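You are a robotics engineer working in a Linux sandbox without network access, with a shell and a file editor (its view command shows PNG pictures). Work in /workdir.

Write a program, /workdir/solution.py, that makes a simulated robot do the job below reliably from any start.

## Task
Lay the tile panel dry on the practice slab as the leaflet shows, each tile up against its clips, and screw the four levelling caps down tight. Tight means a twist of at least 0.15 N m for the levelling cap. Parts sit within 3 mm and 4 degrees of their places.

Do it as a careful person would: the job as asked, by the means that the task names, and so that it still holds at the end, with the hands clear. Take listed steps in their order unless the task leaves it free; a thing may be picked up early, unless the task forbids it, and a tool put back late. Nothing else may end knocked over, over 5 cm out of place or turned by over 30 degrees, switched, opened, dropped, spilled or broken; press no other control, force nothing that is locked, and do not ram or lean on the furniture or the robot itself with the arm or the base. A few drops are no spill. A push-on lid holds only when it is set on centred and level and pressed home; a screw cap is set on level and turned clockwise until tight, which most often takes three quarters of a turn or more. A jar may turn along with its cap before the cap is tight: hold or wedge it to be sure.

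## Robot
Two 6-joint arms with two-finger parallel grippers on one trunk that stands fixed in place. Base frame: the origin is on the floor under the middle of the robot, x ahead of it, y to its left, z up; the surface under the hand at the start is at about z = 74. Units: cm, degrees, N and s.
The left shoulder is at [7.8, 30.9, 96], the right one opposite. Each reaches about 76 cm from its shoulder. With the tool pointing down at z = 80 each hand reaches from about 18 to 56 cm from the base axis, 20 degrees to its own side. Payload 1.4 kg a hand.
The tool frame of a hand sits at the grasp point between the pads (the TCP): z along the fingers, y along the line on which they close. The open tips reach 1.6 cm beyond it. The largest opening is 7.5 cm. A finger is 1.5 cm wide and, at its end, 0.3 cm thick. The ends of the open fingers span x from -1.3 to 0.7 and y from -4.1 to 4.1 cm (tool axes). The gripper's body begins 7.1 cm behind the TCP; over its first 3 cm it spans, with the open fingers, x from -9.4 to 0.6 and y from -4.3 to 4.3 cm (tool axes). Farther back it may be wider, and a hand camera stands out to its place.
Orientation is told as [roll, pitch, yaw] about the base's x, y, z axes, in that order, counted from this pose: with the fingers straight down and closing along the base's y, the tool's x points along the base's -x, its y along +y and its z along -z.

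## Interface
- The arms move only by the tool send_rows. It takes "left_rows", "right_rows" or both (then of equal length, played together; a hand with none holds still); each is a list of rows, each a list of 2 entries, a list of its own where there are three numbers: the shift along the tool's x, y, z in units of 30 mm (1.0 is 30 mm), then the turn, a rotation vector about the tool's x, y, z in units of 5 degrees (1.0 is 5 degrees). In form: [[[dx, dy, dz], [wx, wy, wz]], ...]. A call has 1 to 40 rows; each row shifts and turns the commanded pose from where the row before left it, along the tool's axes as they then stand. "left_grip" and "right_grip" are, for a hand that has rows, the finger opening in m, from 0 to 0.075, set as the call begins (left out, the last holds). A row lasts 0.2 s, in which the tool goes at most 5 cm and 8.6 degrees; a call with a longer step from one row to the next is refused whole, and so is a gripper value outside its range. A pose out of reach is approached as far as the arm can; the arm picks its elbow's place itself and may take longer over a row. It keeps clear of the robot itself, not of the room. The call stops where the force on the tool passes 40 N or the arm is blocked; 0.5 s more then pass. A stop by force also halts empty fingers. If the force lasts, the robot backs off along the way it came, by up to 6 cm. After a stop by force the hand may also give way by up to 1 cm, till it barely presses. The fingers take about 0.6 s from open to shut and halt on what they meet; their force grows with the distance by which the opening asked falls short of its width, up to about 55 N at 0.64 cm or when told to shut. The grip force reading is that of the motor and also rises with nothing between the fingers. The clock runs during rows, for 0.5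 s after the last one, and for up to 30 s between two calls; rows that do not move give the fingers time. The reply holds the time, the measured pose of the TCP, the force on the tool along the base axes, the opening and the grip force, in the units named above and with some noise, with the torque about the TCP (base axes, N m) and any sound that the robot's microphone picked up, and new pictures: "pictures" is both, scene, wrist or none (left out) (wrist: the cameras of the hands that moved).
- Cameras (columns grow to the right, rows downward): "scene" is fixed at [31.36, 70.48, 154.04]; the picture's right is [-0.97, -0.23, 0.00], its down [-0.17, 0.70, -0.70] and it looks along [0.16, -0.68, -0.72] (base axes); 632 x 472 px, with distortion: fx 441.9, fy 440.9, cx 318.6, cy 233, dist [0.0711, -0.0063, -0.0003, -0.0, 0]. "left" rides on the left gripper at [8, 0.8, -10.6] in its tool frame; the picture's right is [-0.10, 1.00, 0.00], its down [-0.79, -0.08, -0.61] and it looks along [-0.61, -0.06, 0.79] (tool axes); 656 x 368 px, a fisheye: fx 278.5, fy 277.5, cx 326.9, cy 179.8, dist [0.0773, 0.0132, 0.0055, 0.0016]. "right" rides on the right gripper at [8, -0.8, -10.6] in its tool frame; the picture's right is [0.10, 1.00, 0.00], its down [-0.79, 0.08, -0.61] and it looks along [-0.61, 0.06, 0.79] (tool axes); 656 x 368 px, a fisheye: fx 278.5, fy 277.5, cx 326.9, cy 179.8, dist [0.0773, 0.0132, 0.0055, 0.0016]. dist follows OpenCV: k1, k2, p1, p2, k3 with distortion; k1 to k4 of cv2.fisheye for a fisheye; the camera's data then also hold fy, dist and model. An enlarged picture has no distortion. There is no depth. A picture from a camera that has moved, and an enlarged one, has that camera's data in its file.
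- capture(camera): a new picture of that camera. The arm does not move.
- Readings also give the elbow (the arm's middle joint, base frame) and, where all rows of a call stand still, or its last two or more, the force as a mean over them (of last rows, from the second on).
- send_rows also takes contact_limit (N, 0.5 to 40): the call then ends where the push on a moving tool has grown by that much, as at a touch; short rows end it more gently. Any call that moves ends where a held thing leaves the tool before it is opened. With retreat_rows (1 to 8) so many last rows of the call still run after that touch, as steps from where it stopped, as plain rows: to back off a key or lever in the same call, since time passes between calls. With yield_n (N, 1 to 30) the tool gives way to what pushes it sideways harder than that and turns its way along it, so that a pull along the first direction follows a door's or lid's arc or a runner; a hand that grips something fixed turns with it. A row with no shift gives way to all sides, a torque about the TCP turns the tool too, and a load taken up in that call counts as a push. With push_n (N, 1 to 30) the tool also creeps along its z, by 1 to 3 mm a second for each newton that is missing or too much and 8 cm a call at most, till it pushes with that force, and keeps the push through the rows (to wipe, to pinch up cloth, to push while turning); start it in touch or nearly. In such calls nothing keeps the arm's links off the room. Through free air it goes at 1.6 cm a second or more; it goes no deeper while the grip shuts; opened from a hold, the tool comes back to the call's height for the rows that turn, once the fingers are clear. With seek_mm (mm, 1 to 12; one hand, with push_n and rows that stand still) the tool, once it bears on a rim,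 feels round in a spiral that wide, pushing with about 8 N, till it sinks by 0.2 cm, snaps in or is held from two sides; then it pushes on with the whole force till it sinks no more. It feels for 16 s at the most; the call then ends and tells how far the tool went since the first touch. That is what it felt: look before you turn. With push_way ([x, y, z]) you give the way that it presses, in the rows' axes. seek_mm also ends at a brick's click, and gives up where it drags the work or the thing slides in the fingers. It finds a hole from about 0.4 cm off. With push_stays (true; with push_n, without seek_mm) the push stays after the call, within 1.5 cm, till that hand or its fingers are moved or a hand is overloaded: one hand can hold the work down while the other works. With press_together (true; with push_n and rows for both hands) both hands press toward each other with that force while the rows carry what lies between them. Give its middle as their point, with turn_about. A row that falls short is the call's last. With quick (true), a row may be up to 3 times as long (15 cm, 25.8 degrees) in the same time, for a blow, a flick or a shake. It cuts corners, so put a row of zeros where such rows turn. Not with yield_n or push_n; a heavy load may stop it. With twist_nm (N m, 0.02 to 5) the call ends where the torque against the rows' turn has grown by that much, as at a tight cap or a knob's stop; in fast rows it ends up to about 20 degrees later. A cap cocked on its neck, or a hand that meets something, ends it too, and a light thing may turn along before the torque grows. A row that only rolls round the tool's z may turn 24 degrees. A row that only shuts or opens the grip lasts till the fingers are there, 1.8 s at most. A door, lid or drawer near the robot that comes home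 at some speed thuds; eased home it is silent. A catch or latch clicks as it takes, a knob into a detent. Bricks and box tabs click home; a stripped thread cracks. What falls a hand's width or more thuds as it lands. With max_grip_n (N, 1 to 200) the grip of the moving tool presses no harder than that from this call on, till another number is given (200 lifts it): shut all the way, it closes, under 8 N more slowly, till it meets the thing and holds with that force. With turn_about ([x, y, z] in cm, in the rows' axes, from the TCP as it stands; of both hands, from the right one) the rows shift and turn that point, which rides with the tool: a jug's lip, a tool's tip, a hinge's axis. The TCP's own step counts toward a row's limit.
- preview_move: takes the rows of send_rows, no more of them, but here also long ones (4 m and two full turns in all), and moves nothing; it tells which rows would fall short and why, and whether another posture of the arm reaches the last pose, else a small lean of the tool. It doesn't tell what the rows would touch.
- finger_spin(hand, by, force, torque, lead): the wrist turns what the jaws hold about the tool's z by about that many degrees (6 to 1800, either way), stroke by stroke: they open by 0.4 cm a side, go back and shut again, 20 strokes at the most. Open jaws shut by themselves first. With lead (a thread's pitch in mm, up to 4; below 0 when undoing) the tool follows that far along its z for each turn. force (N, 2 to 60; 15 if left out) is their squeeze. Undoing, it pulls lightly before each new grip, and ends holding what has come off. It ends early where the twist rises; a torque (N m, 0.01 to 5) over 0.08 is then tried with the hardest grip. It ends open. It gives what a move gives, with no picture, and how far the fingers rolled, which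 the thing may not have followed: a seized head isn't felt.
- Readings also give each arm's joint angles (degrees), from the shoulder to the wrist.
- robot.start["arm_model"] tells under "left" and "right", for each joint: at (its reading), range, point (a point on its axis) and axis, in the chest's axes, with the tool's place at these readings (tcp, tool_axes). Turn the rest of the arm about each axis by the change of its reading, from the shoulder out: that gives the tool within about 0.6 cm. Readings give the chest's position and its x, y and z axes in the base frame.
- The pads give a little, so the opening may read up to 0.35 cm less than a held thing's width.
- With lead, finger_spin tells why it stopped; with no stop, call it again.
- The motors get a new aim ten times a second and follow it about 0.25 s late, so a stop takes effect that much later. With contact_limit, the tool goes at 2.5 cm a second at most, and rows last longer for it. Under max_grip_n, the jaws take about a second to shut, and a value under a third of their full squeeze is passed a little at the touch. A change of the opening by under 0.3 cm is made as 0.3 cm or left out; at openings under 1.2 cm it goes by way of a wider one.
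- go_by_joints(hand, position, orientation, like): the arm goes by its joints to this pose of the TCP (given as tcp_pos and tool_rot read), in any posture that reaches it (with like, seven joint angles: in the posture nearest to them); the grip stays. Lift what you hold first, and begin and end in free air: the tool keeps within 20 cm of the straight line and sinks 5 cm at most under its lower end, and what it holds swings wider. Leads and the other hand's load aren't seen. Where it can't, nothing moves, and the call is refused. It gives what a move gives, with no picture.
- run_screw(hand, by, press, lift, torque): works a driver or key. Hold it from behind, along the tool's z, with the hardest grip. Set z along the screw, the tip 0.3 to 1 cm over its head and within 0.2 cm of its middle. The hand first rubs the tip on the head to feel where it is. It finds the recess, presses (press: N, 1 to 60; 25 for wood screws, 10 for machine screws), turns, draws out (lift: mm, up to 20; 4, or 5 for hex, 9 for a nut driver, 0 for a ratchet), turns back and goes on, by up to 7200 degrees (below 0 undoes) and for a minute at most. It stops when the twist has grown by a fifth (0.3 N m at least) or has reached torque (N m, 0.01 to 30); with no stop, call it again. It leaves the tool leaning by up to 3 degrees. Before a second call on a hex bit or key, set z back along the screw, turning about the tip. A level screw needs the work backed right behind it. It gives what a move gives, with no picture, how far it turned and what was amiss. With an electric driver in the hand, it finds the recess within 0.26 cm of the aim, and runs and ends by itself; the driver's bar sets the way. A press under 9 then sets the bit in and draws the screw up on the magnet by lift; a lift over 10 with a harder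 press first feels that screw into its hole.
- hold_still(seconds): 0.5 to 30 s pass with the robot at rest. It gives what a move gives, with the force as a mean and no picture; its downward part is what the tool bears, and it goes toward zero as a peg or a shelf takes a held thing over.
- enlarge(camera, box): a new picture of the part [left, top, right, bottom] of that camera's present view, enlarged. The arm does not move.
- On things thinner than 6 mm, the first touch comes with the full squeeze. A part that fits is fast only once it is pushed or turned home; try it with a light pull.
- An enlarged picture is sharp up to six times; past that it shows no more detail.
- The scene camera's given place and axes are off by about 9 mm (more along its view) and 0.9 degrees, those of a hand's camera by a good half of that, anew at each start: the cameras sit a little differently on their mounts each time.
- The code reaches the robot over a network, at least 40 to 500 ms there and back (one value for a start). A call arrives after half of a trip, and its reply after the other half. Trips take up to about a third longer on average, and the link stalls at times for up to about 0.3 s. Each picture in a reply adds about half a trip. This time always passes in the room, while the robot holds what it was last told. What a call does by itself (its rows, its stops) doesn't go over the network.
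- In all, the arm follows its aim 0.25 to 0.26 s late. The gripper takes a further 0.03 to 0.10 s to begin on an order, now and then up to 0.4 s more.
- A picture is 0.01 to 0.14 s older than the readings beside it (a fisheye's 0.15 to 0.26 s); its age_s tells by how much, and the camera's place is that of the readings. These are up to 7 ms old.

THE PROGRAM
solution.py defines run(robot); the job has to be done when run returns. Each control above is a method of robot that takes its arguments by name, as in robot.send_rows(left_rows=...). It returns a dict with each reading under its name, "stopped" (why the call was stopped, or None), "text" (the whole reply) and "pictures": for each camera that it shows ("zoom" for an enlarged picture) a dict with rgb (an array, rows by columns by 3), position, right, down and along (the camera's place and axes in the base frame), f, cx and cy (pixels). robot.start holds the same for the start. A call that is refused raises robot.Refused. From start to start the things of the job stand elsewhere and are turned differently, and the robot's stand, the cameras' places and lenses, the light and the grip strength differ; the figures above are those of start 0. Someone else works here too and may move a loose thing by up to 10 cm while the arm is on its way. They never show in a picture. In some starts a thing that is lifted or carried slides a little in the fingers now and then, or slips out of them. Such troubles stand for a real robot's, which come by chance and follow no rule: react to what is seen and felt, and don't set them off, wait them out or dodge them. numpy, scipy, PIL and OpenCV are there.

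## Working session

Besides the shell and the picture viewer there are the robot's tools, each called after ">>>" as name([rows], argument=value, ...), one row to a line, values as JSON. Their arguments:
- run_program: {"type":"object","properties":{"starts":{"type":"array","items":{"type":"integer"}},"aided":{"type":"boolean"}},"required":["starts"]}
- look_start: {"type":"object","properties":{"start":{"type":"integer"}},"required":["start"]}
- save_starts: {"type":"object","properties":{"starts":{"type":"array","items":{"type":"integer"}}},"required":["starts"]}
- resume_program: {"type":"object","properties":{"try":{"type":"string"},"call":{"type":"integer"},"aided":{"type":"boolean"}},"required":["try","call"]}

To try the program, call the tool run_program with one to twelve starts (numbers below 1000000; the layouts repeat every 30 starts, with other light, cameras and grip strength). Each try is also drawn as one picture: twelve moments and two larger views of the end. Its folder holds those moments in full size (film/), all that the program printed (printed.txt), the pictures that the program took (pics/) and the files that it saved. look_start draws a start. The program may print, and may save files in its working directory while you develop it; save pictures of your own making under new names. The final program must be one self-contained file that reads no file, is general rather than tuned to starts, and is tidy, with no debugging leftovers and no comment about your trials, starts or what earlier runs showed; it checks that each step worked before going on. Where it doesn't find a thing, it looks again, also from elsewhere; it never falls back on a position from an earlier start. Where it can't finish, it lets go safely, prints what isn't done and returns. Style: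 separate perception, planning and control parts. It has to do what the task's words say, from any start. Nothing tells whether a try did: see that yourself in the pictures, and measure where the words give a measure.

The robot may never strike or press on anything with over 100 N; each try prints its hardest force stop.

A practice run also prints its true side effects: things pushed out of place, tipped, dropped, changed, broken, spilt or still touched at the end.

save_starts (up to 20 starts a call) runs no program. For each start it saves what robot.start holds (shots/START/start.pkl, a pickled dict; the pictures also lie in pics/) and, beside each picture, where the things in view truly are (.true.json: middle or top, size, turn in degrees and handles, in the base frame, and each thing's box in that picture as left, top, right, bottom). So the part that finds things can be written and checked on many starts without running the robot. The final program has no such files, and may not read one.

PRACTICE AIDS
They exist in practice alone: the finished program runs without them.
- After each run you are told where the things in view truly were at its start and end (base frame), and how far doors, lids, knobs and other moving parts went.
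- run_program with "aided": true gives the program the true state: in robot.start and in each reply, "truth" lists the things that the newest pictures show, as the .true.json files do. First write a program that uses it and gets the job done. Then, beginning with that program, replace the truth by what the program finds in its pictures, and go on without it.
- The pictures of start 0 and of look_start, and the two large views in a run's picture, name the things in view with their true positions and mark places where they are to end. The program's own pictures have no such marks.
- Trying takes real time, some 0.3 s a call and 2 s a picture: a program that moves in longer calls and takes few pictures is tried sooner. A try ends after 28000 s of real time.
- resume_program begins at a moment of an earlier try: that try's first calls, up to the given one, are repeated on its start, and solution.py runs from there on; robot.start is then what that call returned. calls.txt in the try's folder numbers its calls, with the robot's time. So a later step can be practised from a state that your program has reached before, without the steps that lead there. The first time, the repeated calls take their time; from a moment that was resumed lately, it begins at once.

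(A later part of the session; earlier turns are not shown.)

```bash
sed -n 1250,1860p /tmp/final.py
```

```text
HAND_BODY = np.array([(x, y, z) for x in np.linspace(-9.4, 0.6, 8) for y in np.linspace(-4.3, 4.3, 7) for z in (-7.1, -10.1)
                      if x in (-9.4, 0.6) or abs(y) == 4.3]
                     + [(x, y, z) for x, z in ((9.0, -9.84), (10.5, -11.8), (5.0, -10.5)) for y in (-2.0, -0.7, 0.7, 2.0)]
                     + [(x - 4.4, y, z) for depth in (-14.0, -19.0) for x, y, z in ring(4.8, depth, 10)])


@functools.lru_cache(maxsize=64)
def finger_points(closed, opened):
    """Points along the edges of the fingers, over all the way between two openings."""
    sections = np.array(FINGER_SECTIONS[::-1]).T
    points = []
    for z in np.r_[np.linspace(FINGER_TIP, -1.4, 8), np.linspace(-2.0, -5.0, 5)]:
        least, greatest, thickness = (np.interp(z, sections[0], column) for column in sections[1:])
        ys = np.linspace(closed / 2 + 0.1, opened / 2 + thickness, 3 if z > -1 else 2)
        points += [(x, side * y, z) for x in np.linspace(least, greatest, 3 if z > 1 else 2) for y in ys for side in (1, -1)]
    return np.array(points)


class Terrain:
    """The height of whatever lies about, as maps that are grown sideways by several margins.

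    The boards are not looked for: their level counts everywhere, except round a part to be taken
    that is seen to lie lower."""

    CELL, LOW, HIGH = 0.15, np.array([-36.0, -68.0]), np.array([30.0, 66.0])
    MARGINS = (0.0, 0.1, 0.35, 0.7, 1.6)

    def __init__(self, parts, taken=None):
        heights = np.full(np.ceil((self.HIGH - self.LOW) / self.CELL).astype(int), BOARD_Z, np.float32)
        self._raise(heights, Part(SLAB, np.eye(4)))
        for centres, half, depth in (POCKETS, POCKET_HALF, POCKET_DEPTH), (GROOVES, GROOVE_HALF, GROOVE_DEPTH):
            for centre in centres:
                heights[self._patch(np.array(oblong(*half, 0.0, centre)))[0]] = -depth
        for part in parts:
            self._raise(heights, part)
        if taken is not None:
            self._sink(heights, taken)
        self.maps = np.stack([cv2.dilate(heights, cv2.getStructuringElement(cv2.MORPH_ELLIPSE, (size, size)))
                              for size in (2 * round(margin / self.CELL) + 1 for margin in self.MARGINS)])

    def _cells(self, points):
        return ((np.clip(points[..., :2], self.LOW, self.HIGH - self.CELL) - self.LOW) / self.CELL).astype(int)

    def _patch(self, corners, border=0.0):
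        """The cells round some points, and where they lie."""
        low, high = self._cells(corners.min(axis=0) - border), self._cells(corners.max(axis=0) + border) + 1
        cells = np.s_[low[0]:high[0], low[1]:high[1]]
        return cells, (np.stack(np.mgrid[cells], -1) + 0.5) * self.CELL + self.LOW

    def _raise(self, heights, part):
        for solid in part.kind.shape.solids:
            cells, places = self._patch(apply(part.pose, solid.corners))
            planes = solid.planes @ inverse(part.pose)
            slope = np.where(np.abs(planes[:, 2]) < 1e-4, 1e-4, planes[:, 2])
            levels = -(places @ planes[:, :2].T + planes[:, 3]) / slope
            top, bottom = levels[..., slope > 0].min(axis=-1), levels[..., slope < 0].max(axis=-1)
            heights[cells] = np.where(top > bottom, np.maximum(heights[cells], top), heights[cells])

    def _sink(self, heights, part):
        corners = apply(part.pose, part.kind.shape.corners)
        patch, lowest = heights[self._patch(corners, 3.0)[0]], corners[:, 2].min()
        ground = (patch == BOARD_Z) | (patch < lowest + 0.15)
        patch[ground] = np.minimum(patch[ground], lowest)

    def heights(self, points, margin=0.0):
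        cells = self._cells(points)
        return self.maps[self.MARGINS.index(margin)][cells[..., 0], cells[..., 1]]

    def gaps(self, poses, points, margins):
        """For each margin and each pose, the least height over the terrain of points that ride with it."""
        poses = np.float32(poses)
        placed = np.float32(points) @ poses[:, :3, :3].transpose(0, 2, 1) + poses[:, None, :3, 3]
        cells = self._cells(placed)
        index = cells[..., 0] * self.maps.shape[2] + cells[..., 1]
        return [(placed[..., 2] - self.maps[self.MARGINS.index(margin)].take(index)).min(axis=1) for margin in margins]

    def crowding(self, tools, closed, opened):
        """A cost for how near the hand comes to things, at each of some poses."""
        touch, close, near = (np.clip(-gap, 0, 1) for gap in self.gaps(tools, finger_points(closed, opened), (0.1, 0.35, 0.7)))
        body, round_body = self.gaps(tools, HAND_BODY, (0.7, 1.6))
        front = (tools[:, 0, :3] @ HAND_BODY[::5].T).max(axis=1) + tools[:, 0, 3]
        return (45 * touch + 2.0 * np.minimum(4 * close, 1) + 0.5 * np.minimum(4 * near, 1) + 40 * np.clip(0.6 - body, 0, 1)
                + np.clip(1 - round_body / 2.2, 0, 1) ** 2 + (np.maximum(front - BACK_OF_BENCH, 0) / 4) ** 2)


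def strain(calibration, tools):
    """A cost for how near poses of the tool bring an arm to the ends of its joints, or to a barred posture."""
    joints = calibration.rough_joints(tools)
    spare = np.minimum(joints - LOWEST_JOINTS, HIGHEST_JOINTS - joints)
    cost = (np.maximum(1 - spare / (12, 12, 18, 10, 25, 12), 0) ** 2).sum(axis=-1) * 1.5
    for posture in calibration.linkage.barred:
        cost += 5 * np.exp(-(((joints - posture) / (10, 10, 14, 20, 25, 50)) ** 2).sum(axis=-1))
    return np.where(spare.min(axis=-1) > 4.0, cost, np.inf)


def viewpoint(calibration, point, distance, yaw, tilt, roll=0.0):
    """A pose from which the hand's camera sees a point, turned as nearly as asked as the arm allows."""
    options = list(itertools.product((0, -20, 20, -40, 40), (0, -10, 10, 20, 30), (0, 3, 6, 10, 15, 20)))
    inward = unit((calibration.base[:3, :3] @ calibration.linkage.shoulder + calibration.base[:3, 3] - point) * (1, 1, 0))
    tools = []
    for more_yaw, more_tilt, back in options:
        rotation = tool_rotation(yaw + more_yaw, tilt + more_tilt, roll)
        position = point + inward * back - rotation @ (calibration.camera()[:3, 3] + distance * unit((-0.37, 0, 0.93)))
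        tools.append(pose(np.maximum(position, (-np.inf, -np.inf, 6.5)), rotation))
    costs = strain(calibration, np.array(tools)) + ((np.array(options) / (30, 18, 6)) ** 2).sum(axis=1)
    return tools[np.argmin(costs)] if np.isfinite(costs.min()) else None


def passage(calibration, terrain, start, goal, points, headroom=1.3):
    """Postures from one to another, raised so that points that ride with the tool clear the terrain."""
    count = 3 + int(np.abs(goal - start).max() / 4)
    postures = np.linspace(start, goal, count)
    for _ in range(2):
        tools = np.array([calibration.tool(posture, 0.0) for posture in postures])
        lifts = ndimage.maximum_filter1d(np.maximum(headroom - terrain.gaps(tools, points, (1.6,))[0], 0), 3)
        for posture, lift in zip(postures, lifts):
            posture += np.degrees(lift / (calibration.linkage.levers(posture)[1] + 40)) * np.array([0, -1, 0, 1, 0, 0])
    return [*np.minimum(postures, HIGHEST_JOINTS - 2), goal]


# =============================================================================
# Planning: how parts can be held, and where they go
# =============================================================================

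@functools.cache
def symmetries(kind):
    """The turns that leave a part looking the same."""
    turns = [flat_pose((0, 0, 0), yaw) for yaw in range(0, 360, 15 if kind is CAP else 180)]
    if kind is TRIM:
        turns += [turned_about(p, X_AXIS * 180, kind.shape.centre) for p in turns]
    return np.array(turns)


@dataclass(eq=False)
class Grip:
    """The tool's pose in a part's frame, and the part's width between the pads."""
    tool: np.ndarray
    width: float
    cost: float = 0.0

    def opening(self, gap):
        """An opening that leaves a gap on either side; the jaws make no narrow opening exactly."""
        return min(max(self.width + 2 * gap, 1.3), WIDEST_OPENING)


def pinch(yaw, tilt, point, width, cost=0.0, tips=None):
    """A grip with the middle of the pads at a point or, if given, with the fingertips at that height."""
    rotation = tool_rotation(yaw, tilt)
    tool = pose(point - rotation[:, 2] * 0.8, rotation)
    if tips is not None:
        tool[2, 3] += tips - apply(tool, [(-0.6, 0, FINGER_TIP), (0.6, 0, FINGER_TIP)])[:, 2].min()
    return Grip(tool, width, cost + min(max(abs(tilt - 10) - 12, 0) / 25, 1.3) ** 2)


@functools.cache
def grips(kind):
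    tilts = (-15, 0, 10, 20, 30, 38, 46)
    if kind.sort == "tile":
        return [pinch(90, tilt, (0, along, 0), 5.0, (along / 4) ** 2, 0.2) for tilt in tilts for along in (-3, -1.5, 0, 1.5, 3)]
    if kind is TRIM:
        pairs = list(itertools.product(tilts, range(-6, 7, 2)))
        upright = [pinch(0, tilt, (along, 0, 0), 1.0, (along / 4.5) ** 2, 0.6) for tilt, along in pairs]
        lying = [pinch(0, tilt, (along, 0, 0), 1.3, (along / 4.5) ** 2, -0.3) for tilt, along in pairs]
        return upright + [Grip(pose(kind.shape.centre, turn(X_AXIS * 90)) @ grip.tool, grip.width, grip.cost) for grip in lying]
    tilts += (58, 72, 90, 110, 122, 128, 134, 140, 160, 180, -30, -40, -50, -70, -90, -110, -130, -155)
    if kind is CLIP:
        options = [pinch(yaw, tilt, (0, 0, height), width, cost + abs(height - 2.2))
                   for yaw, width, cost in ((90, 0.29, 0.0), (0, 1.46, 0.3)) for tilt in tilts for height in (2.2, 2.6)]
        options += [pinch(yaw, tilt, (0, 0, 0.1), width, 1.5) for yaw, width in ((90, 3.0), (0, 3.6))
                    for tilt in tilts if abs(tilt) > 60]
    else:
        options = [pinch(0, tilt, (0, 0, height), width, cost) for tilt in tilts
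                   for height, width, cost in ((2.4, 2.6, 0.0), (2.9, 2.6, 0.6), (0.3, 3.76, 1.5))]
    return [grip for grip in options
            if kind.shape.distance(apply(grip.tool, finger_points(grip.width, grip.width))).min() > 0.04]


@functools.cache
def approaches(kind, grip):
    """The tool's poses in the part's frame from which a grip comes about, and their costs.
    A trim may be taken with the hand rolled over, for reach: it squares up between the pads."""
    tools, costs = [grip.tool], [0.0]
    for roll in (12, -12, 22, -22, 32, -32) if kind is TRIM else ():
        down = -UP if grip.width < 1.1 else Y_AXIS
        rolled = turned_about(grip.tool, X_AXIS * roll, kind.shape.centre)
        deepest = (apply(rolled, finger_points(grip.width, grip.opening(0.65))) @ down).max()
        tools.append(shifted(rolled, down * ((kind.shape.corners @ down).max() - 0.15 - deepest)))
        costs.append(0.6 + abs(roll) / 12)
    return np.array(tools), np.array(costs)


@dataclass
class Stage:
    """A part's pose on its way, the point on which it bears there, and the way it is pushed against its guides."""
    pose: np.ndarray
    point: np.ndarray
    push: np.ndarray


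@dataclass(eq=False)
class Way:
    """How a part comes to rest: from that height down to its first stage, then on through the others.
    A way that binds the part can't be gone back."""
    stages: list
    height: float
    rest: np.ndarray
    cost: float = 0.0
    binds: bool = False

    @property
    def poses(self):
        return np.array([shifted(self.stages[0].pose, UP * self.height)] + [stage.pose for stage in self.stages])


def straight_down(end, rest):
    return Way([Stage(end, end[:3, 3], np.zeros(3))], 2.0, rest)


def edge_first(rest, half, toward, steps, height, cost=0.0):
    """A way on which a part leans toward a corner of its place, touches down a little short of it
    and slides up to the guides there. Each step has the leans toward x and toward y, and by how
    much the part is short in x and in y."""
    toward, stages = np.array([*toward, 0.0]), []
    corner, guided = toward * (*half, 0.0), np.array([*steps[0][1], 0.0]) > 0
    for leans, short in steps:
        leans, short = np.array([*leans, 0.0]), np.array([*short, 0.0])
        leaning = turned_about(rest, np.cross(UP, toward * leans), rest[:3, 3] + corner)
        stages.append(Stage(shifted(leaning, -toward * short), rest[:3, 3] + corner * (leans > 0) - toward * short,
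                            toward * (guided & (short == 0))))
    return Way(stages, height, rest, cost)


@dataclass(eq=False)
class Place:
    """Where a part belongs, and the ways of bringing it there. outward points to where a tile that
    has to be pushed up to its clips comes from. It is disturbed if a try at it has gone wrong since its
    neighbours were checked, and faulty if its part seems amiss and can't be put right."""
    name: str
    kind: Kind
    pose: np.ndarray
    ways: list
    outward: np.ndarray = None
    part: Part = None
    tries: int = 0
    rejections: int = 0
    tight: bool = False
    disturbed: bool = False
    faulty: bool = False

    def error(self, part):
        """The twist from this place to a part."""
        turns = [turn_vector(rotation @ self.pose[:3, :3].T) for rotation in (part.pose @ symmetries(self.kind))[:, :3, :3]]
        return np.r_[part.centre - apply(self.pose, self.kind.shape.centre), min(turns, key=norm)]

    def levelled(self, part):
        """The pose that a part has if it lies level between the guides of this place, and its spread."""
        free = np.array([self.outward is not None, False, self.kind is CAP, False, False, self.kind is not TRIM])
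        sigmas = np.where(free, (0.2, 0.2, 0.4, 0.2, 0.2, 1.5), (0.09, 0.08, 0.06, 0.2, 0.2, 0.4))
        return moved(self.pose, self.error(part) * free), spread_of(sigmas[:3], sigmas[3:])

    def excess(self, part):
        """By how much a part's errors pass their limits. A cap may stand anywhere on its thread.
        Where a part can't be got to sit better, the task's own limits will do."""
        error, limits = self.error(part), SEATING_LIMITS[self.kind.sort]
        if self.kind is CAP:
            error[2] -= np.clip(error[2], 0, THREAD_LENGTH)
        return np.abs(error) - (limits if self.rejections < 3 else np.maximum(limits, TASK_LIMITS))

    def admits(self, part):
        return bool((self.excess(part) < 0).all())

    def is_plain(self, part):
        """Whether a part has been measured well enough to tell if it sits in this place."""
        excess, sigmas = self.excess(part), np.sqrt(np.diag(part.spread))
        return (excess > 2 * sigmas).any() or (excess < -sigmas).all()

    def gap(self, part):
        """How far a tile that lies flat in line with its clips has to be pushed to be up against them."""
        error = self.error(part)
        if self.outward is None or np.any(np.abs(error) > (2.0, 0.45, 0.3, 2.0, 3.0, 10.0)):
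            return 0.0
        return error[:3] @ self.outward + 4.5 * math.radians(abs(error[5]))

    def borders(self, other):
        return other is not self and norm(other.pose[:2, 3] - self.pose[:2, 3]) < 8


CORNERS = list(itertools.product((1, -1), repeat=2))
SEATING_LIMITS = {"trim": (0.22, 0.22, 0.2, 8.0, 0.9, 1.5), "clip": (0.17, 0.17, 0.2, 2.4, 2.4, 3.5),
< truncated lines 290-310 >
...umn):
    """Tiles of the middle row go down between the clips' straps, hardly short, or a corner would catch on one.
    The others are set down a little farther out, where a finger has room, and are then pushed up to their clips.
    A tile whose inner edge is raised has no guide to slide against."""
    rest = flat_pose((row * ROW_PITCH, column * TILE_PITCH, 0.0))
    start, ends = shifted(rest, X_AXIS * row * FINGER_ROOM), [-column] if column else (1, -1)
    rolls = [(1, 0)] + [(side, roll) for side in (1, -1) for roll in ((7, 14, 20) if row else (6,))]
    ways, short = [], 0.33 if row else 0.06
    for end, (side, roll) in itertools.product(ends, rolls):
        unguided = side == row and roll > 0
        steps = [((roll, 0), (0, 0.04))] * 3 if unguided else [((roll, 7), (0, short)), ((roll, 7), (0, 0)), ((roll, 0.5), (0, 0))]
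        ways.append(edge_first(start, (2.5, 5.0), (side, end), steps, 2.2 if row else 3.6, roll / 12 + 0.3 * unguided))
    name = f"the {kind.name} in the {('near', 'middle', 'far')[row + 1]} row at y = {rest[1, 3]:.0f}"
    return Place(name, kind, shifted(rest, -X_AXIS * row * 0.05), ways, X_AXIS * row if row else None)


def cap_place(x, y):
    """A cap is set on its thread and given a first turn."""
    rest = flat_pose((x, y, TILE_THICKNESS))
    top = rest[:3, 3] + UP * THREAD_LENGTH
    stages = [Stage(flat_pose(top, yaw), top, np.zeros(3)) for yaw in (0, -50)]
    return Place(f"the cap at x = {x:.0f}, y = {y:.0f}", CAP, rest, [Way(stages, 1.5, stages[-1].pose, binds=True)])


def leaflet_steps():
    """The places of each step, in the leaflet's order."""
    rows = (0, (WHITE, BLACK, WHITE)), (1, (GREEN, WHITE, GREEN)), (-1, (GREEN, WHITE, GREEN))
    return [[trim_place(*groove) for groove in GROOVES], [clip_place(*pocket) for pocket in POCKETS],
            *([tile_place(kind, row, column) for kind, column in zip(kinds, (1, 0, -1))] for row, kinds in rows),
            [cap_place(*pocket) for pocket in POCKETS]]


# =============================================================================
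# Planning: which arm takes a part how, and where it is set down in between if it has to be
# =============================================================================

PICK_GAPS, RELEASE_GAP, RELAY_COST = ((0.65, 0.0), (0.25, 1.0)), 0.2, 2.0


def backed_off(tools, height):
    """Poses above others, in the plane of the pads."""
    closing = tools[..., :3, 1]
    return shifted(tools, unit(UP - closing * closing[..., 2:]) * height)


def pick_hover(tools):
    return backed_off(tools, 5.0)


def unlikeness(tools, tool):
    """How much poses differ from one; a cm counts like ten degrees."""
    return np.linalg.norm((tools - tool) * (4, 4, 4, 1), axis=(-2, -1))


def pick_costs(calibration, terrain, tools, grip, gap):
    costs = np.maximum(strain(calibration, tools), strain(calibration, pick_hover(tools))) + tools[..., 2, 1] ** 2
    costs[tools[..., 2, 2] > -0.4] = np.inf
    possible = np.isfinite(costs)
    costs[possible] += terrain.crowding(tools[possible], grip.width, grip.opening(gap))
    return costs


def put_costs(calibration, terrain, tools, grip):
    """Costs of ways, given by the tool's poses along them in the last axis but two."""
    costs = strain(calibration, tools).max(axis=-1)
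    possible = np.isfinite(costs)
    costs[possible] += terrain.crowding(tools[possible][:, -1], grip.width, grip.opening(RELEASE_GAP))
    return costs


def spare_spots(part, terrain, loose):
    """Poses in which a part can rest on the slab or on laid tiles, and a cost for each.
    They had better keep clear of some loose parts."""
    shape, lying = part.kind.shape, part.kind.sort in ("cap", "clip") and lean_of(part.pose) > 60
    rotations = [turn(UP * yaw) for yaw in range(0, 180, {"cap": 180, "clip": 45}.get(part.kind.sort, 30))]
    rotations += [turn(UP * yaw) @ part.pose[:3, :3] for yaw in range(0, 360, 30) if lying]
    spots, costs = [], []
    for rotation in rotations:
        skin = (shape.skin[0] - shape.centre) @ rotation.T
        bottom = ((shape.corners - shape.centre) @ rotation.T)[:, 2].min()
        for x, y in itertools.product(np.arange(-8.5, 9, 2.83), np.arange(-13.5, 14, 3.0)):
            under = terrain.heights(skin + (x, y, 0))
            level = under.max()
            if (-0.1 < level < TILE_THICKNESS + 0.25 and (under > level - 0.15).mean() > 0.8
                    and terrain.heights(skin + (x, y, 0), 0.7).max() < level + 0.15):
                spots.append(pose((x, y, level - bottom) - rotation @ shape.centre, rotation))
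                near = any(other.distance(skin + (x, y, level)).min() < 3 for other in loose)
                costs.append(0.7 * (level > 0.5) + 0.5 * (under < level - 0.15).mean() + 4 * near)
    return np.array(spots).reshape(-1, 4, 4), np.array(costs)


def release_leans(kind):
    """Leans from which a part falls onto its underside when it is let go, with their costs."""
    angles = {"tile": (12,), "trim": (15, 30), "clip": (20, 38), "cap": (15, 28)}[kind.sort]
    axes = {"tile": (X_AXIS, Y_AXIS), "trim": (X_AXIS,), "clip": (X_AXIS, Y_AXIS), "cap": (Y_AXIS,)}[kind.sort]
    leans = []
    for axis, angle, sign in itertools.product(axes, angles, (1, -1)):
        leaning = pose(rotation=turn(axis * angle * sign))
        leans.append((shifted(leaning, UP * (0.1 - apply(leaning, kind.shape.corners)[:, 2].min())), 1.0 + angle / 20))
    return leans


@dataclass
class Pick:
    arm: object
    grip: Grip
    tool: np.ndarray
    opening: float
    cost: float


def grip_made(part, pick, tool, opening):
    """The grip that has come about where the fingers have shut with the tool at this pose.
    The part has squared up between the pads; a trim's width tells on which of its sides."""
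    planned = inverse(pick.grip.tool)
    centre = apply(planned, part.kind.shape.centre)
    found = turned_about(planned, Y_AXIS * twist_between(np.eye(4), inverse(tool) @ pick.tool)[4], centre)
    found, width = shifted(found, (apply(inverse(tool), part.centre) - centre) * (1, 0, 1)), pick.grip.width
    if part.kind is TRIM and (opening > 1.03) != (width > 1.1):
        found, width = leant(TRIM, found, [X_AXIS * 90])[0], 2.3 - width
    return Grip(inverse(found), width)


@dataclass
class Put:
    """poses: those of the way, turned as the part is held."""
    way: Way
    poses: np.ndarray
    cost: float
    is_final: bool


class Route:
    """The best means of bringing one part to a place: straight there, or over spare spots from
    which the other arm, or another grip, takes it on."""

    def __init__(self, arms, part, place, scene):
        self.arms, self.part, self.place, self.scene = arms, part, place, scene
        self.turns, self.holds = symmetries(part.kind), list(itertools.product(arms, grips(part.kind)))
        self.terrain = Terrain(scene.others(part))
        self.breadth, self.leans = 0, [(np.eye(4), 0.0)]
        self.spots, self.spot_costs, self.onward = np.zeros((0, 4, 4)), np.zeros(0), np.zeros(0)
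        self.direct = self.remaining = np.array([self._to_place(*hold)[0].min() for hold in self.holds])
        self.picks = self._picks()

    def _picks(self, begun=None):
        """For each hold the best way to take the part: like the pick that is begun, unlike those that have failed."""
        terrain, letdowns, picks = Terrain(self.scene.others(self.part), self.part), self.scene.letdowns_at(self.part), []
        for arm, grip in self.holds:
            tools, extras = approaches(self.part.kind, grip)
            tools = self.part.pose @ self.turns[:, None] @ tools
            if begun is not None:
                extras = extras + np.minimum(unlikeness(tools, begun.tool) / 2 + (arm is not begun.arm), 1.0)
            for letdown in letdowns:
                extras = extras + 0.5 + (letdown.hand == arm.hand) * (0.3 + 2.5 * np.exp(-(unlikeness(tools, letdown.tool) / 2.5) ** 2))
            options = [(pick_costs(arm.calibration, terrain, tools, grip, gap) + extras + extra, gap) for gap, extra in PICK_GAPS]
            costs, gap = min(options, key=lambda option: option[0].min())
            picks.append(Pick(arm, grip, tools[lowest_at(costs)], grip.opening(gap), costs.min() + grip.cost))
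        return picks

    def _to_place(self, arm, grip):
        """Costs and tool poses by way and turn."""
        ways = self.place.ways
        tools = np.array([way.poses for way in ways])[:, None] @ (self.turns @ grip.tool)[:, None]
        return put_costs(arm.calibration, self.terrain, tools, grip) + [[way.cost] for way in ways], tools

    def _to_spots(self, arm, grip):
        """Costs and final tool poses by spot, lean and turn."""
        upright = self.spots[:, 2, 2] > 0.9
        tools = self.spots[:, None, None] @ (self.turns @ np.array([lean for lean, _ in self.leans])[:, None] @ grip.tool)
        costs = put_costs(arm.calibration, self.terrain, np.stack([shifted(tools, UP * 2), tools], -3), grip)
        costs[~upright, 1:] = np.inf
        return costs + [[cost] for _, cost in self.leans], tools

    def _from_spots(self, arm, grip):
        tools = self.spots[:, None] @ (self.turns @ grip.tool)
        return pick_costs(arm.calibration, self.terrain, tools, grip, PICK_GAPS[0][0]).min(axis=1) + grip.cost

    def widen(self, cost):
        """Where a cost is too high, allows for relays first and then for letting go at a lean.
        Works out for each spare spot, and from that for each hold, the cost of the rest of the way.
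        Gives whether anything has been allowed for."""
        if self.breadth == 2 or cost < (RELAY_COST + 1.5, 9.0)[self.breadth]:
            return False
        self.breadth += 1
        if self.breadth == 1:
            loose = [other for other in self.scene.others(self.part) if not other.placed and over_slab(other.centre)]
            self.spots, self.spot_costs = spare_spots(self.part, self.terrain, loose)
        else:
            self.leans += release_leans(self.part.kind)
        if len(self.spots):
            taking = np.array([self._from_spots(*hold) for hold in self.holds])
            leaving = np.array([self._to_spots(*hold)[0].min(axis=(1, 2)) for hold in self.holds])
            for _ in range(4):
                self.onward = (taking + self.remaining[:, None]).min(axis=0) + self.spot_costs + RELAY_COST
                self.remaining = np.minimum(self.direct, (leaving + self.onward).min(axis=1))
        return True

    @property
    def cost(self):
        return min(pick.cost + remaining for pick, remaining in zip(self.picks, self.remaining))

    def pick(self):
        """The best way to take the part; None if there is none."""
        costs = [pick.cost + remaining for pick, remaining in zip(self.picks, self.remaining)]
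        return self.picks[np.argmin(costs)] if min(costs) < HOPELESS else None

    def renew(self, begun):
        """The best pick after a closer look; the one that is begun is kept unless another is much better."""
        self.terrain, self.picks = Terrain(self.scene.others(self.part)), self._picks(begun)
        return self.pick()

    def put(self, arm, grip, aside=False):
        """The best way to set the part down from a hold, if asked on a spare spot; None if there is none."""
        costs, tools = self._to_place(arm, grip)
        costs += HOPELESS * aside
        best = lowest_at(costs)
        put = Put(self.place.ways[best[0]], tools[best] @ inverse(grip.tool), costs[best], True)
        if len(self.spots):
            costs, tools = self._to_spots(arm, grip)
            costs += np.minimum(self.onward, 20.0)[:, None, None]
            best = lowest_at(costs)
            if costs[best] < put.cost:
                way = straight_down(tools[best] @ inverse(grip.tool), self.spots[best[0]])
                put = Put(way, way.poses, costs[best], False)
        if self.widen(put.cost - 0.5):
            return self.put(arm, grip, aside)
        return put if put.cost < 2 * HOPELESS else None


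def best_route(arms, candidates, scene, place):
    """The cheapest route to a place for any of some parts."""
    routes = [Route(arms, part, place, scene) for part in candidates]
    handiest = min(routes, key=lambda route: min(pick.cost for pick in route.picks))
    for _ in range(2):
        handiest.widen(min(route.cost for route in routes))
    return min(routes, key=lambda route: route.cost)


# =============================================================================
# Planning: pushing a part along with both fingertips
# =============================================================================

PUSH_RUN_UP = 0.5


@dataclass
class Push:
    """tool: the pose at which the fingers just touch the part."""
    arm: object
    tool: np.ndarray
    direction: np.ndarray
    opening: float
    cost: float


def plan_push(arms, terrain, point, direction, opening, heights):
    """Fingers side by side behind a point of a part's side, which reaches over these heights."""
    sections = np.array(FINGER_SECTIONS[::-1]).T
    zs = np.arange(FINGER_TIP, -2.0, -0.05)
    profile = np.concatenate([np.c_[np.interp(zs, sections[0], xs), 0 * zs, zs] for xs in sections[1:3]])
    yaw, pushes = math.degrees(math.atan2(direction[1], direction[0])), []
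    for arm, about, tilt in itertools.product(arms, (0, 180), (-15, 0, 10, 20, 27, 34, 40, 46, 49, 52)):
        rotation = tool_rotation(yaw + about, tilt)
        points = profile @ rotation.T
        lift = heights[0] - points[:, 2].min()
        front = (points[points[:, 2] + lift < heights[1]] @ direction).max()
        tool = pose((*(point - direction * front)[:2], lift), rotation)
        start = shifted(tool, -direction * PUSH_RUN_UP)
        overhang = max(tilt if about else 42 - tilt, 0)
        cost = (strain(arm.calibration, np.array([start, shifted(start, UP * 3), shifted(tool, direction * 1.5)])).max()
                + terrain.crowding(start[None], opening, opening)[0] + (overhang / 35) ** 2 + max(tilt - 25, 0) / 40)
        pushes.append(Push(arm, tool, direction, opening, cost))
    best = min(pushes, key=lambda push: push.cost)
    return best if best.cost < HOPELESS else None


# =============================================================================
# Planning: turning a cap, stroke by stroke
# =============================================================================

STROKE_STEP, LONGEST_STROKE = 10, 180
CAP_GRIP_HEIGHT = 2.4


@dataclass
class Stroke:
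    """A clockwise turn by an angle about the upright axis through a cap's foot.
    tool is the pose at which it begins for a cap that is right down."""
    arm: object
    foot: np.ndarray
    tool: np.ndarray
    angle: float
    opening: float
    cost: float

    @property
    def grip_point(self):
        return apply(inverse(self.tool), self.foot + UP * CAP_GRIP_HEIGHT)

    def height_of(self, cap):
        return float(np.clip(cap.pose[2, 3] - self.foot[2], 0, THREAD_LENGTH))
```

```bash
sed -n 1860,2340p /tmp/final.py
```

```text
        return float(np.clip(cap.pose[2, 3] - self.foot[2], 0, THREAD_LENGTH))

    def at(self, angle, height):
        """The tool's pose for a cap at that height; the fingertips stay clear of its flange."""
        return shifted(turned_about(self.tool, -UP * angle, self.foot), UP * max(height, 0.2))

    def angle_of(self, tool):
        return self.angle / 2 - twist_between(self.at(self.angle / 2, 0.0), tool)[5]

    def arc(self, start, end, height, pitch=0.0):
        angles = np.linspace(start, end, 2 + int(abs(end - start) / STROKE_STEP))[1:]
        return [self.at(angle, height - pitch * (angle - start) / 360) for angle in angles]


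def plan_stroke(arms, parts, foot):
    """The stroke that is longest without straining the arm or crowding the hand."""
    terrain = Terrain([part for part in parts if norm(part.centre[:2] - foot[:2]) > 1])
    turns, strokes = np.array([flat_pose(foot, yaw) for yaw in range(200, -201, -STROKE_STEP)]), []
    for arm, tilt, gap in itertools.product(arms, (0, 10, 17, 24, 31, 38, 46, 52), (0.55, 0.35)):
        grip = pinch(0, tilt, (0, 0, CAP_GRIP_HEIGHT), 2.6)
        tools, opening = turns @ grip.tool, grip.opening(gap)
        costs = np.maximum(*(strain(arm.calibration, shifted(tools, UP * height)) for height in (0.0, THREAD_LENGTH + 3)))
        costs += terrain.crowding(tools, grip.width, opening) + tilt / 100 + 0.55 - gap
        for steps in range(3, LONGEST_STROKE // STROKE_STEP + 1):
            worst = np.lib.stride_tricks.sliding_window_view(costs, steps + 1).max(axis=1)
            strokes.append(Stroke(arm, foot, tools[worst.argmin()], steps * STROKE_STEP, opening, worst.min() + 16 / steps))
    best = min(strokes, key=lambda stroke: stroke.cost)
    return best if best.cost < HOPELESS else None


# =============================================================================
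# Control: moving a soft arm whose joints stick
# =============================================================================

ROW_SHIFT, ROW_TURN, MOST_ROWS = 30.0 / 10, 5.0, 40
OUT_OF_REACH = "out of reach"
JOINT_STIFFNESS = np.array([0.7, 1.4, 1.4, 0.11, 0.11, 0.11])


def read_pose(reply, hand):
    rotation = Rotation.from_euler("xyz", reply[hand + "_tool_rot"], degrees=True).as_matrix()
    return pose(reply[hand + "_tcp_pos"], rotation @ FINGERS_DOWN)


def eased(count):
    """Shares of a way for that many rows, starting and ending gently."""
    speeds = np.minimum(np.minimum(np.arange(1, count + 1), np.arange(count, 0, -1)), 3)
    return np.cumsum(speeds) / speeds.sum()


class Stopped(Exception):
    """The robot has ended a move by itself: the hand met something, or lost what it held."""


class Lag:
    """By how many degrees each joint trails its command, learnt by a Kalman filter for each.

    The terms are a middle, the friction against either way, the growth of both with the lever of
    the hand's weight, and the sag under a load."""

    USUAL = [(0.03, -0.13, -0.38, 0.08, -0.03, 0.03), (0.35, 1.47, 0.9, 0.75, 0.7, 0.63),
             (0.0, -0.1, 0.0, 0.0, 0.35, 0.0), (0.0, 0.28, 0.0, 0.15, 0.0, 0.0), (1.0,) * 6]
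    SIGMAS = [(0.1, 0.12, 0.22, 0.15, 0.07, 0.1), (0.05, 0.07, 0.1, 0.1, 0.05, 0.06),
              (0.0, 0.1, 0.25, 0.2, 0.15, 0.0), (0.0, 0.05, 0.2, 0.1, 0.05, 0.0), (0.35,) * 6]
    SCATTER = np.array([0.12, 0.22, 0.33, 0.26, 0.13, 0.14])

    def __init__(self):
        self.weights = np.array(self.USUAL).T
        self.spread = np.array([np.diag(sigmas ** 2) for sigmas in np.array(self.SIGMAS).T])

    @staticmethod
    def terms(directions, levers, sag):
        return np.stack([np.ones(6), directions, levers / 10, directions * levers / 10, sag], 1)

    def lead(self, *state):
        return (self.weights * self.terms(*state)).sum(axis=1)

    def learn(self, trails, directions, levers, sag):
        terms = self.terms(directions, levers, sag)
        misfits = trails - (self.weights * terms).sum(axis=1)
        for j in np.flatnonzero(directions):
            shared = self.spread[j] @ terms[j]
            expected = terms[j] @ shared + self.SCATTER[j] ** 2
            gain = shared / max(expected, misfits[j] ** 2 / 6)
            self.weights[j] += gain * misfits[j]
            self.spread[j] -= np.outer(gain, shared)


class Arm:
    """One arm. It leads its commands by the joints' lag, and by what they give under a force.

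    load is the weight in the hand and its point in the tool frame; bend is the part of the
    command that makes the tool press on something. The command is reckoned from the rows sent,
    and drifts; reckoned counts the calls since it was last set outright."""

    def __init__(self, robot, hand):
        self.robot, self.hand, self.side = robot, hand, 1 if hand == "left" else -1
        start = robot.start
        self.linkage = Linkage(self.side, start["chest position"])
        self.eye = Eye(self.linkage, start["pictures"][hand], read_pose(start, hand))
        self.calibration, self.lag = self.eye.calibration, Lag()
        self.load, self.bend, self.came, self.reckoned = None, np.zeros(6), np.zeros(6), 0
        self.aim = read_pose(start, hand)
        self.joints, self.slack = self.linkage.joints(self.aim), np.zeros(6)
        self._take(start)
        self.goal = self.posture

    @property
    def tool(self):
        return self.calibration.tool(self.joints, self.slack)

    @property
    def posture(self):
        """The joints' readings without their play."""
        return self.joints - self.calibration.play * self.slack

    @property
    def command(self):
        return self.linkage.joints(self.aim)

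    def _take(self, reply):
        """Takes up the readings of a reply; the joints and the tool's pose refine each other."""
        coarse = np.delete(reply[self.hand + "_joint angles"], 2)
        weights = 1 / np.array([0.006] * 3 + [0.03] * 3)
        slope = derivative(self.linkage.tool, coarse) * weights[:, None]
        misfit = twist_between(self.linkage.tool(coarse), read_pose(reply, self.hand)) * weights
        joints = coarse + np.linalg.solve(slope.T @ slope + np.eye(6) / 0.03 ** 2, slope.T @ misfit)
        self.slack = np.clip(self.slack + (joints - self.joints) / self.calibration.play, -1, 1)
        self.calibration.travel(joints - self.joints)
        self.joints, self.opening = joints, reply[self.hand + "_grip_width"]
        return reply

    def give(self, posture, force, point):
        """By how much the joints give when the tool exerts a force (N) at a point of its own frame."""
        slope = derivative(lambda joints: self.calibration.tool(joints, 0.0) @ pose(point), posture)
        return slope[:3].T @ np.degrees(force) / 100 / JOINT_STIFFNESS

    def _burden(self, posture):
        """The levers of the hand's weight, and the sag under the load."""
        sag = np.zeros(6) if self.load is None else self.give(posture, UP * self.load[0], self.load[1])
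        return self.linkage.levers(posture), sag

    def _rows(self, aims):
        rows = []
        for aim in aims:
            step = inverse(self.aim) @ aim
            shift, spin = step[:3, 3], turn_vector(step[:3, :3])
            parts = max(1, math.ceil(norm(shift) / 4.9), math.ceil(norm(spin) / 8.5))
            for i in range(parts):
                along = turn(spin * i / parts).T @ shift / parts
                rows.append([(along / ROW_SHIFT).tolist(), (spin / parts / ROW_TURN).tolist()])
            self.aim = aim
        return rows

    def send(self, commands, opening=None, **options):
        """Plays joint commands as rows. Gives the last reply."""
        self.came, self.reckoned = np.zeros(6), self.reckoned + 1
        rows = self._rows([self.linkage.tool(np.clip(command, LOWEST_JOINTS + 0.5, HIGHEST_JOINTS - 0.5))
                           for command in commands])
        if opening is not None:
            options[self.hand + "_grip"] = min(max(opening, 0.0), WIDEST_OPENING) / 100
        for first in range(0, len(rows), MOST_ROWS):
            try:
                reply = self._take(self.robot.send_rows(**{self.hand + "_rows": rows[first:first + MOST_ROWS]}, **options))
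                reason = reply["stopped"] or (OUT_OF_REACH in reply["text"] and OUT_OF_REACH)
            except self.robot.Refused as refusal:
                reason = f"refused: {refusal}"
            if reason:
                self.take_aim()
                raise Stopped(reason)
        return reply

    def _at_ease(self):
        """The command with which the arm stays where it is and presses on nothing."""
        return self.joints + self.lag.lead(np.zeros(6), *self._burden(self.joints))

    def set_command(self, joints):
        """Sets the command outright, to joint angles near the present ones. Gives whether the robot took it."""
        aim = self.linkage.tool(joints)
        angles = Rotation.from_matrix(aim[:3, :3] @ FINGERS_DOWN).as_euler("xyz", degrees=True)
        try:
            self._take(self.robot.go_by_joints(hand=self.hand, position=aim[:3, 3].tolist(), orientation=angles.tolist(),
                                               like=np.insert(self.joints, 2, 0.0).tolist()))
        except self.robot.Refused:
            return False
        self.aim, self.reckoned = aim, 0
        return True

    def take_aim(self):
        """Sets the command anew where the arm stands. The robot changes it by itself whenever either arm is stopped."""
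        joints = np.clip(self._at_ease(), LOWEST_JOINTS + 3, HIGHEST_JOINTS - 3)
        if not any(self.set_command(joints + lift * np.array([0, -1, 0.5, 0, 0, 0])) for lift in (0.0, 0.5, 1.5, 3.0)):
            self.aim, self.reckoned = self.linkage.tool(self.joints), math.inf
        self.goal, self.bend = self.posture, np.zeros(6)

    def cancel_drift(self, calls):
        if self.reckoned >= calls:
            self.set_command(self.command)

    def relax(self):
        """Takes the push out of the arm, so that it stays put when it is freed."""
        self.send([self._at_ease()])
        self.goal, self.bend = self.posture, np.zeros(6)

    def follow(self, postures, speeds, opening=None, press=None, surge=0.0, **options):
        """Moves through the postures, to each at about so many cm a row. Gives the ways the joints last turned.

        press is a force and its point; it builds up on the way, and the arm then goes on from its
        last goal rather than from where it is, and so keeps its push. Between the first rows and
        the last it presses harder by surge times that force. With a limit on their squeeze among the
        options, the jaws get to their opening before the arm sets out."""
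        way = np.array([self.posture if press is None else self.goal, *postures])
        bend = np.zeros(6) if press is None else self.give(way[-1], *press)
        tools = [self.linkage.tool(posture) for posture in way]
        steps = [twist_between(a, b) for a, b in zip(tools, tools[1:])]
        lengths = np.cumsum([0.0] + [max(norm(step[:3]) / speed, norm(step[3:]) / min(4 * speed, 7.5), 1e-6)
                                     for step, speed in zip(steps, np.broadcast_to(speeds, len(steps)))])
        count = math.ceil(max(lengths[-1] + min(lengths[-1], 2), np.abs(bend - self.bend).max() / 0.8))
        shares = np.r_[0, eased(count)]
        timed = np.stack([np.interp(shares * lengths[-1], lengths, angles) for angles in way.T], 1)
        commands, directions, run = self._led(timed)
        commands += self.bend + np.outer(shares, bend - self.bend)
        for i in range(1, count if surge else 0):
            commands[i] += surge * min(i, count - i, 2) / 2 * self.give(timed[i], *press)
        try:
            self.send([self.command, *commands] if "max_grip_n" in options else commands, opening, **options)
        except Stopped as stop:
            if str(stop) == OUT_OF_REACH and not options:
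                self.linkage.barred.append(way[-1])
            raise
        self.goal, self.bend = way[-1], bend
        if press is None:
            self.slack = np.where(run > 1.5, directions, self.slack)
        return directions * (run > 1.0)

    def _led(self, timed):
        """Commands that lead each joint along its timed angles. Small turns back are left out."""
        ahead, directions, run = self.command - self.bend - timed[0], np.zeros(6), np.zeros(6)
        commands, held, burden = [], timed[0].copy(), self._burden(timed[-1])
        for i, posture in enumerate(timed[1:], 1):
            coming = np.sign(timed[i:] - timed[i - 1:-1])
            same_way = np.cumprod(coming == coming[0], axis=0).sum(axis=0)
            stretch = timed[i - 1 + same_way, np.arange(6)] - held
            going = (np.abs(stretch) > 0.08) | (coming[0] == directions)
            going &= (posture - held) * coming[0] > 0
            run = np.where(going, np.where(coming[0] == directions, run, 0) + np.abs(posture - held), run)
            directions = np.where(going, coming[0], directions)
            ahead = np.where(going, self.lag.lead(directions, *burden) + self.calibration.play * directions, ahead)
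            if i == 1:
                commands.append(held + ahead)
            held = np.where(going, posture, held)
            commands.append(held + ahead)
        return np.array(commands), directions, run

    def travel(self, postures, speeds, opening=None):
        """Moves through free air, so that the lag can be learnt once the arm has come to rest.
        If it ends far off, the command is not what it was reckoned to be."""
        self.came = self.follow(postures, speeds, opening)
        if norm(twist_between(self.linkage.tool(self.posture), self.linkage.tool(self.goal))[:3]) > 1.0:
            self.take_aim()
            self.follow(postures[-1:], 1.0)

    def glide(self, tools, speeds, opening=None, press=None, **options):
        """Moves the tool along straight lines through some poses."""
        postures, paces = [], []
        start = self.tool if press is None else self.calibration.tool(self.goal, 0.0)
        for a, b, speed in zip([start, *tools], tools, np.broadcast_to(speeds, len(tools))):
            twist = twist_between(a, b)
            count = 1 + int(max(norm(twist[:3]) / 1.5, norm(twist[3:]) / 5))
            postures += [self.calibration.joints(moved(a, twist * (i + 1) / count)) for i in range(count)]
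            paces += [speed] * count
        self.follow(postures, paces, opening, press, **options)

    def grip(self, opening, **options):
        self.send([self.command], opening, **options)

    def picture(self):
        """A picture from the hand's camera once the arm has come to rest."""
        came, pictures = self.came, self.send([self.command], pictures="wrist")["pictures"]
        self.lag.learn(self.command - self.joints, came, *self._burden(self.joints))
        return (pictures if self.hand in pictures else self.robot.capture(camera=self.hand)["pictures"])[self.hand]

    def look(self, closely=None):
        """Takes a picture and, if points are given, an enlarged one round them."""
        look = self.eye.look([self.picture()], self.joints, self.slack, self.opening)
        if closely is not None:
            self.enlarge(look, closely)
        return look

    def enlarge(self, look, points):
        wide = look.views[0]
        pixels = wide.project(look.in_camera(points))
        half = np.clip(np.ptp(pixels, axis=0).max() / 2 + 12, 60, 150)
        middle = np.clip((pixels.min(axis=0) + pixels.max(axis=0)) / 2, half, wide.size - half)
        box = [int(v) for v in (*(middle - half), *(middle + half))]
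        look.views.append(View(self.robot.enlarge(camera=self.hand, box=box)["pictures"]["zoom"], self.eye.grey))


# =============================================================================
# Control: looking about
# =============================================================================

PARKING = (28.0, 42.0, 96.0)
FIRST_VIEWS = [((36, 12, 97), -20, 10), ((34, 22, 104), -30, 25), ((36, 4, 102), 0, 20), ((40, 26, 98), -55, 10)]
SLAB_VIEWS = [(24, -30, 10, 0), (20, -85, 0, 12), (22, 45, 15, -10), (19, 0, 28, 0)]
BOARD_VIEWS = [(6, 26, 10), (6, 38, 10), (-13, 38, 0), (-13, 26, 0)]
CLOSE_VIEWS = [(-80, 0), (0, 0), (-45, 15), (40, 10)]


class Lookout:
    """Both arms, one at a time, and the scene that they keep in view. held is the part in the
    busy arm's hand and grip tells how it sits there; taken tells how it sat when it was taken, or last slid."""

    def __init__(self, robot):
        self.arms = [Arm(robot, hand) for hand in ("left", "right")]
        self.scene = Scene()
        self.busy = list(self.arms)
        self.held = self.grip = self.taken = None

    def _move(self, arm, posture, opening=None):
        points = [finger_points(*sorted((round(arm.opening, 1), round(opening or arm.opening, 1)))), HAND_BODY]
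        if self.held is not None:
            shape = self.held.kind.shape
            points.append(apply(inverse(self.grip.tool), np.r_[shape.corners, shape.points]))
        way = passage(arm.calibration, Terrain(self.scene.others(self.held)), arm.posture, posture, np.concatenate(points))
        arm.travel(way, [2.5] + [3.0 if self.held else 4.0] * (len(way) - 3) + [1.2, 1.2], opening)

    def park(self, arm):
        self._move(arm, arm.linkage.joints(pose(np.multiply(PARKING, (1, arm.side, 1)), tool_rotation(0))))
        self.busy.remove(arm)

    def use(self, arm):
        for other in [other for other in self.busy if other is not arm]:
            self.park(other)
        if arm not in self.busy:
            arm.take_aim()
        self.busy = [arm]

    def travel(self, arm, tool, opening=None):
        self.use(arm)
        if self.held is None:
            arm.cancel_drift(20)
        self._move(arm, arm.calibration.joints(tool), opening)

    def look(self, arm, closely=None):
        """Takes pictures, and corrects the arm's calibration if the slab shows in them."""
        look = arm.look(closely)
        if self.held is not None:
            self.held.pose = look.tool @ inverse(self.grip.tool)
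        look.anchored = arm.eye.learn_from_slab(look, self.scene.parts)
        return look

    def view(self, arm, point, distance, yaw, tilt, roll=0.0, closely=None):
        """A look at a point, or None where the arm can't get one."""
        tool = viewpoint(arm.calibration, np.array(point, float), distance, yaw, tilt, roll)
        if tool is None:
            return None
        self.travel(arm, tool, WIDEST_OPENING)
        return self.look(arm, closely)

    def find_slab(self, arm):
        self.use(arm)
        for position, yaw, tilt in FIRST_VIEWS:
            if arm.eye.knows_slab:
                break
            tool = pose(np.multiply(position, (1, arm.side, 1)), tool_rotation(yaw * arm.side, tilt))
            self._move(arm, arm.linkage.joints(tool), WIDEST_OPENING)
            arm.eye.find_slab(arm.picture(), arm.joints, arm.slack, arm.opening)
        return arm.eye.knows_slab

    def calibrate(self, arm):
        """Learns the arm's errors from looks at the slab and at its own fingers."""
        fingers_seen = 0
        for distance, yaw, tilt, roll in SLAB_VIEWS:
            look = self.view(arm, (0, 3 * arm.side, 0), distance, yaw * arm.side, tilt, roll * arm.side)
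            if look is not None and fingers_seen < 2:
                arm.enlarge(look, apply(look.tool, [(0, 4.5, 1.5), (0, -4.5, -2)]))
                fingers_seen += arm.eye.learn_from_fingers(look)

    def survey(self, arm):
        for x, y, tilt in BOARD_VIEWS:
            look = self.view(arm, (x, y * arm.side, BOARD_Z), 30, 0, tilt)
            if look is not None:
                self.scene.update(look)

    def nearest_arm(self, point):
        """The arm whose shoulder is nearest to a point; the busy one is kept unless it is much farther."""
        return min(self.arms, key=lambda arm: norm(apply(arm.calibration.base, arm.linkage.shoulder) - point)
                   - 8 * (arm in self.busy))

    def search_round(self, point, kind):
        """Looks for what is lacking of a kind: first round a point, then all over the bench.
        The longer that takes, the less sure a find has to be."""
        spots = [np.array((x, y, BOARD_Z)) for x in (-14, 0, 14) for y in range(-45, 46, 15)]
        spots.sort(key=lambda spot: norm(spot - point))
        for count, (spot, yaw) in enumerate([(point, 0), (point, 40), (point, -40)] + [(spot, 0) for spot in spots]):
            if kind not in self.scene.lacking(0.9 - 0.04 * count):
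                break
            look = self.view(self.nearest_arm(spot), spot, 26, yaw, 10)
            if look is not None:
                self.scene.update(look, kind)
        return kind not in self.scene.lacking()

    def inspect(self, place, part, from_here=False):
        """Looks at a part from one side after another till it is plain whether it sits in a place.
        Gives None if it does not show; one that sat there before is taken to do so unless it plainly doesn't."""
        guess, level, looks, credits = part.pose, place.levelled(part), [], []
        for yaw, tilt in [(None, None)] * from_here + CLOSE_VIEWS:
            corners = apply(part.pose, part.kind.shape.corners)
            arm = self.busy[0] if yaw is None else self.nearest_arm(part.centre)
            look = self.look(arm, corners) if yaw is None else self.view(
                arm, part.centre, 15 + part.kind.shape.radius / 2, yaw * arm.side, tilt, closely=corners)
            if look is None or not look.anchored:
                continue
            looks.append(look)
            credits = self.scene.refine(part, guess, level, looks)
            harmless = place.admits(part) or place.gap(part) > LARGEST_GAP
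            if sum(credits) > (1.0 if part.kind is TRIM else 0.75) and place.is_plain(part) and (harmless or len(credits) > 2):
                break
        if credits and (harmless or place.is_plain(part) or not part.placed):
            part.credit = max(credits)
            return place.admits(part)
        part.pose = guess
        gone = 2 * sum(self.scene.is_gone(part, look) for look in looks) > len(looks)
        return True if part.placed and not gone else None


# =============================================================================
# Control: taking a part, setting it down, pushing it, turning a cap
# =============================================================================

GRIP_FORCE = {"tile": 45, "trim": 50, "clip": 30, "cap": 25}
WEIGHT = {"tile": 1.1, "trim": 0.4, "clip": 0.03, "cap": 0.1}
HIGHEST_RELEASE = {"tile": 0.34, "trim": 0.42, "clip": 0.42}
DOWN_FORCE, SLIDE_FORCE, PUSH_FORCE, SCREW_FORCE = 1.2, 0.8, 1.0, 1.0
SCREW_SQUEEZE, SNUG_TWIST, TIGHT_TWIST = 55, 0.08, 0.21
RUNNING_SPEED, TIGHTENING_SPEED, TIGHTENING_ANGLE = 1.9, 0.19, 24


class Hands(Lookout):
    """What the hands do with the parts. overruns counts how often the held part has missed its guides."""

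    overruns = 0

    def approach(self, route):
        """Brings a hand over a part and looks at it from there. Gives the pick, if the part is there beyond doubt."""
        part, pick = route.part, route.pick()
        for _ in range(3):
            if pick is None:
                break
            begun = pick
            self.travel(pick.arm, pick_hover(pick.tool), WIDEST_OPENING if pick.opening < 4 else pick.opening)
            self.scene.update(self.look(pick.arm, apply(part.pose, part.kind.shape.corners)))
            if part not in self.scene.parts or part.credit < 0.58 - 0.04 * len(self.scene.letdowns_at(part)):
                self.scene.note_letdown(part, pick.arm.hand, pick.tool)
                self.scene.lose(part)
                break
            pick = route.renew(begun)
            if pick and pick.arm is begun.arm and np.all(np.abs(twist_between(begun.tool, pick.tool)) < (1.5, 1.5, 1.5, 10, 10, 10)):
                return pick
        return None

    @staticmethod
    def _close_in(arm, tool):
        """Repeats the end of a move while the arm has stuck short of it. Gives whether it has got there."""
        for _ in range(2):
            if np.all(np.abs(twist_between(tool, arm.tool)[:3]) < (0.3, 0.3, 0.18)):
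                break
            arm.glide([tool], 0.3)
        return norm(twist_between(tool, arm.tool)[:3]) < 0.7

    def holds(self, arm, grip):
        return 0.08 < arm.opening and -0.45 < arm.opening - grip.width < 0.6

    def take(self, part, pick):
        """Takes a part from its hover. Gives whether the hand holds it; till it does, the try counts as a letdown."""
        arm = pick.arm
        self.scene.note_letdown(part, arm.hand, pick.tool)
        arm.glide([backed_off(pick.tool, 3.2), backed_off(pick.tool, 1.0), pick.tool], (1.0, 0.9, 0.5), pick.opening)
        arrived = self._close_in(arm, pick.tool)
        if arrived:
```

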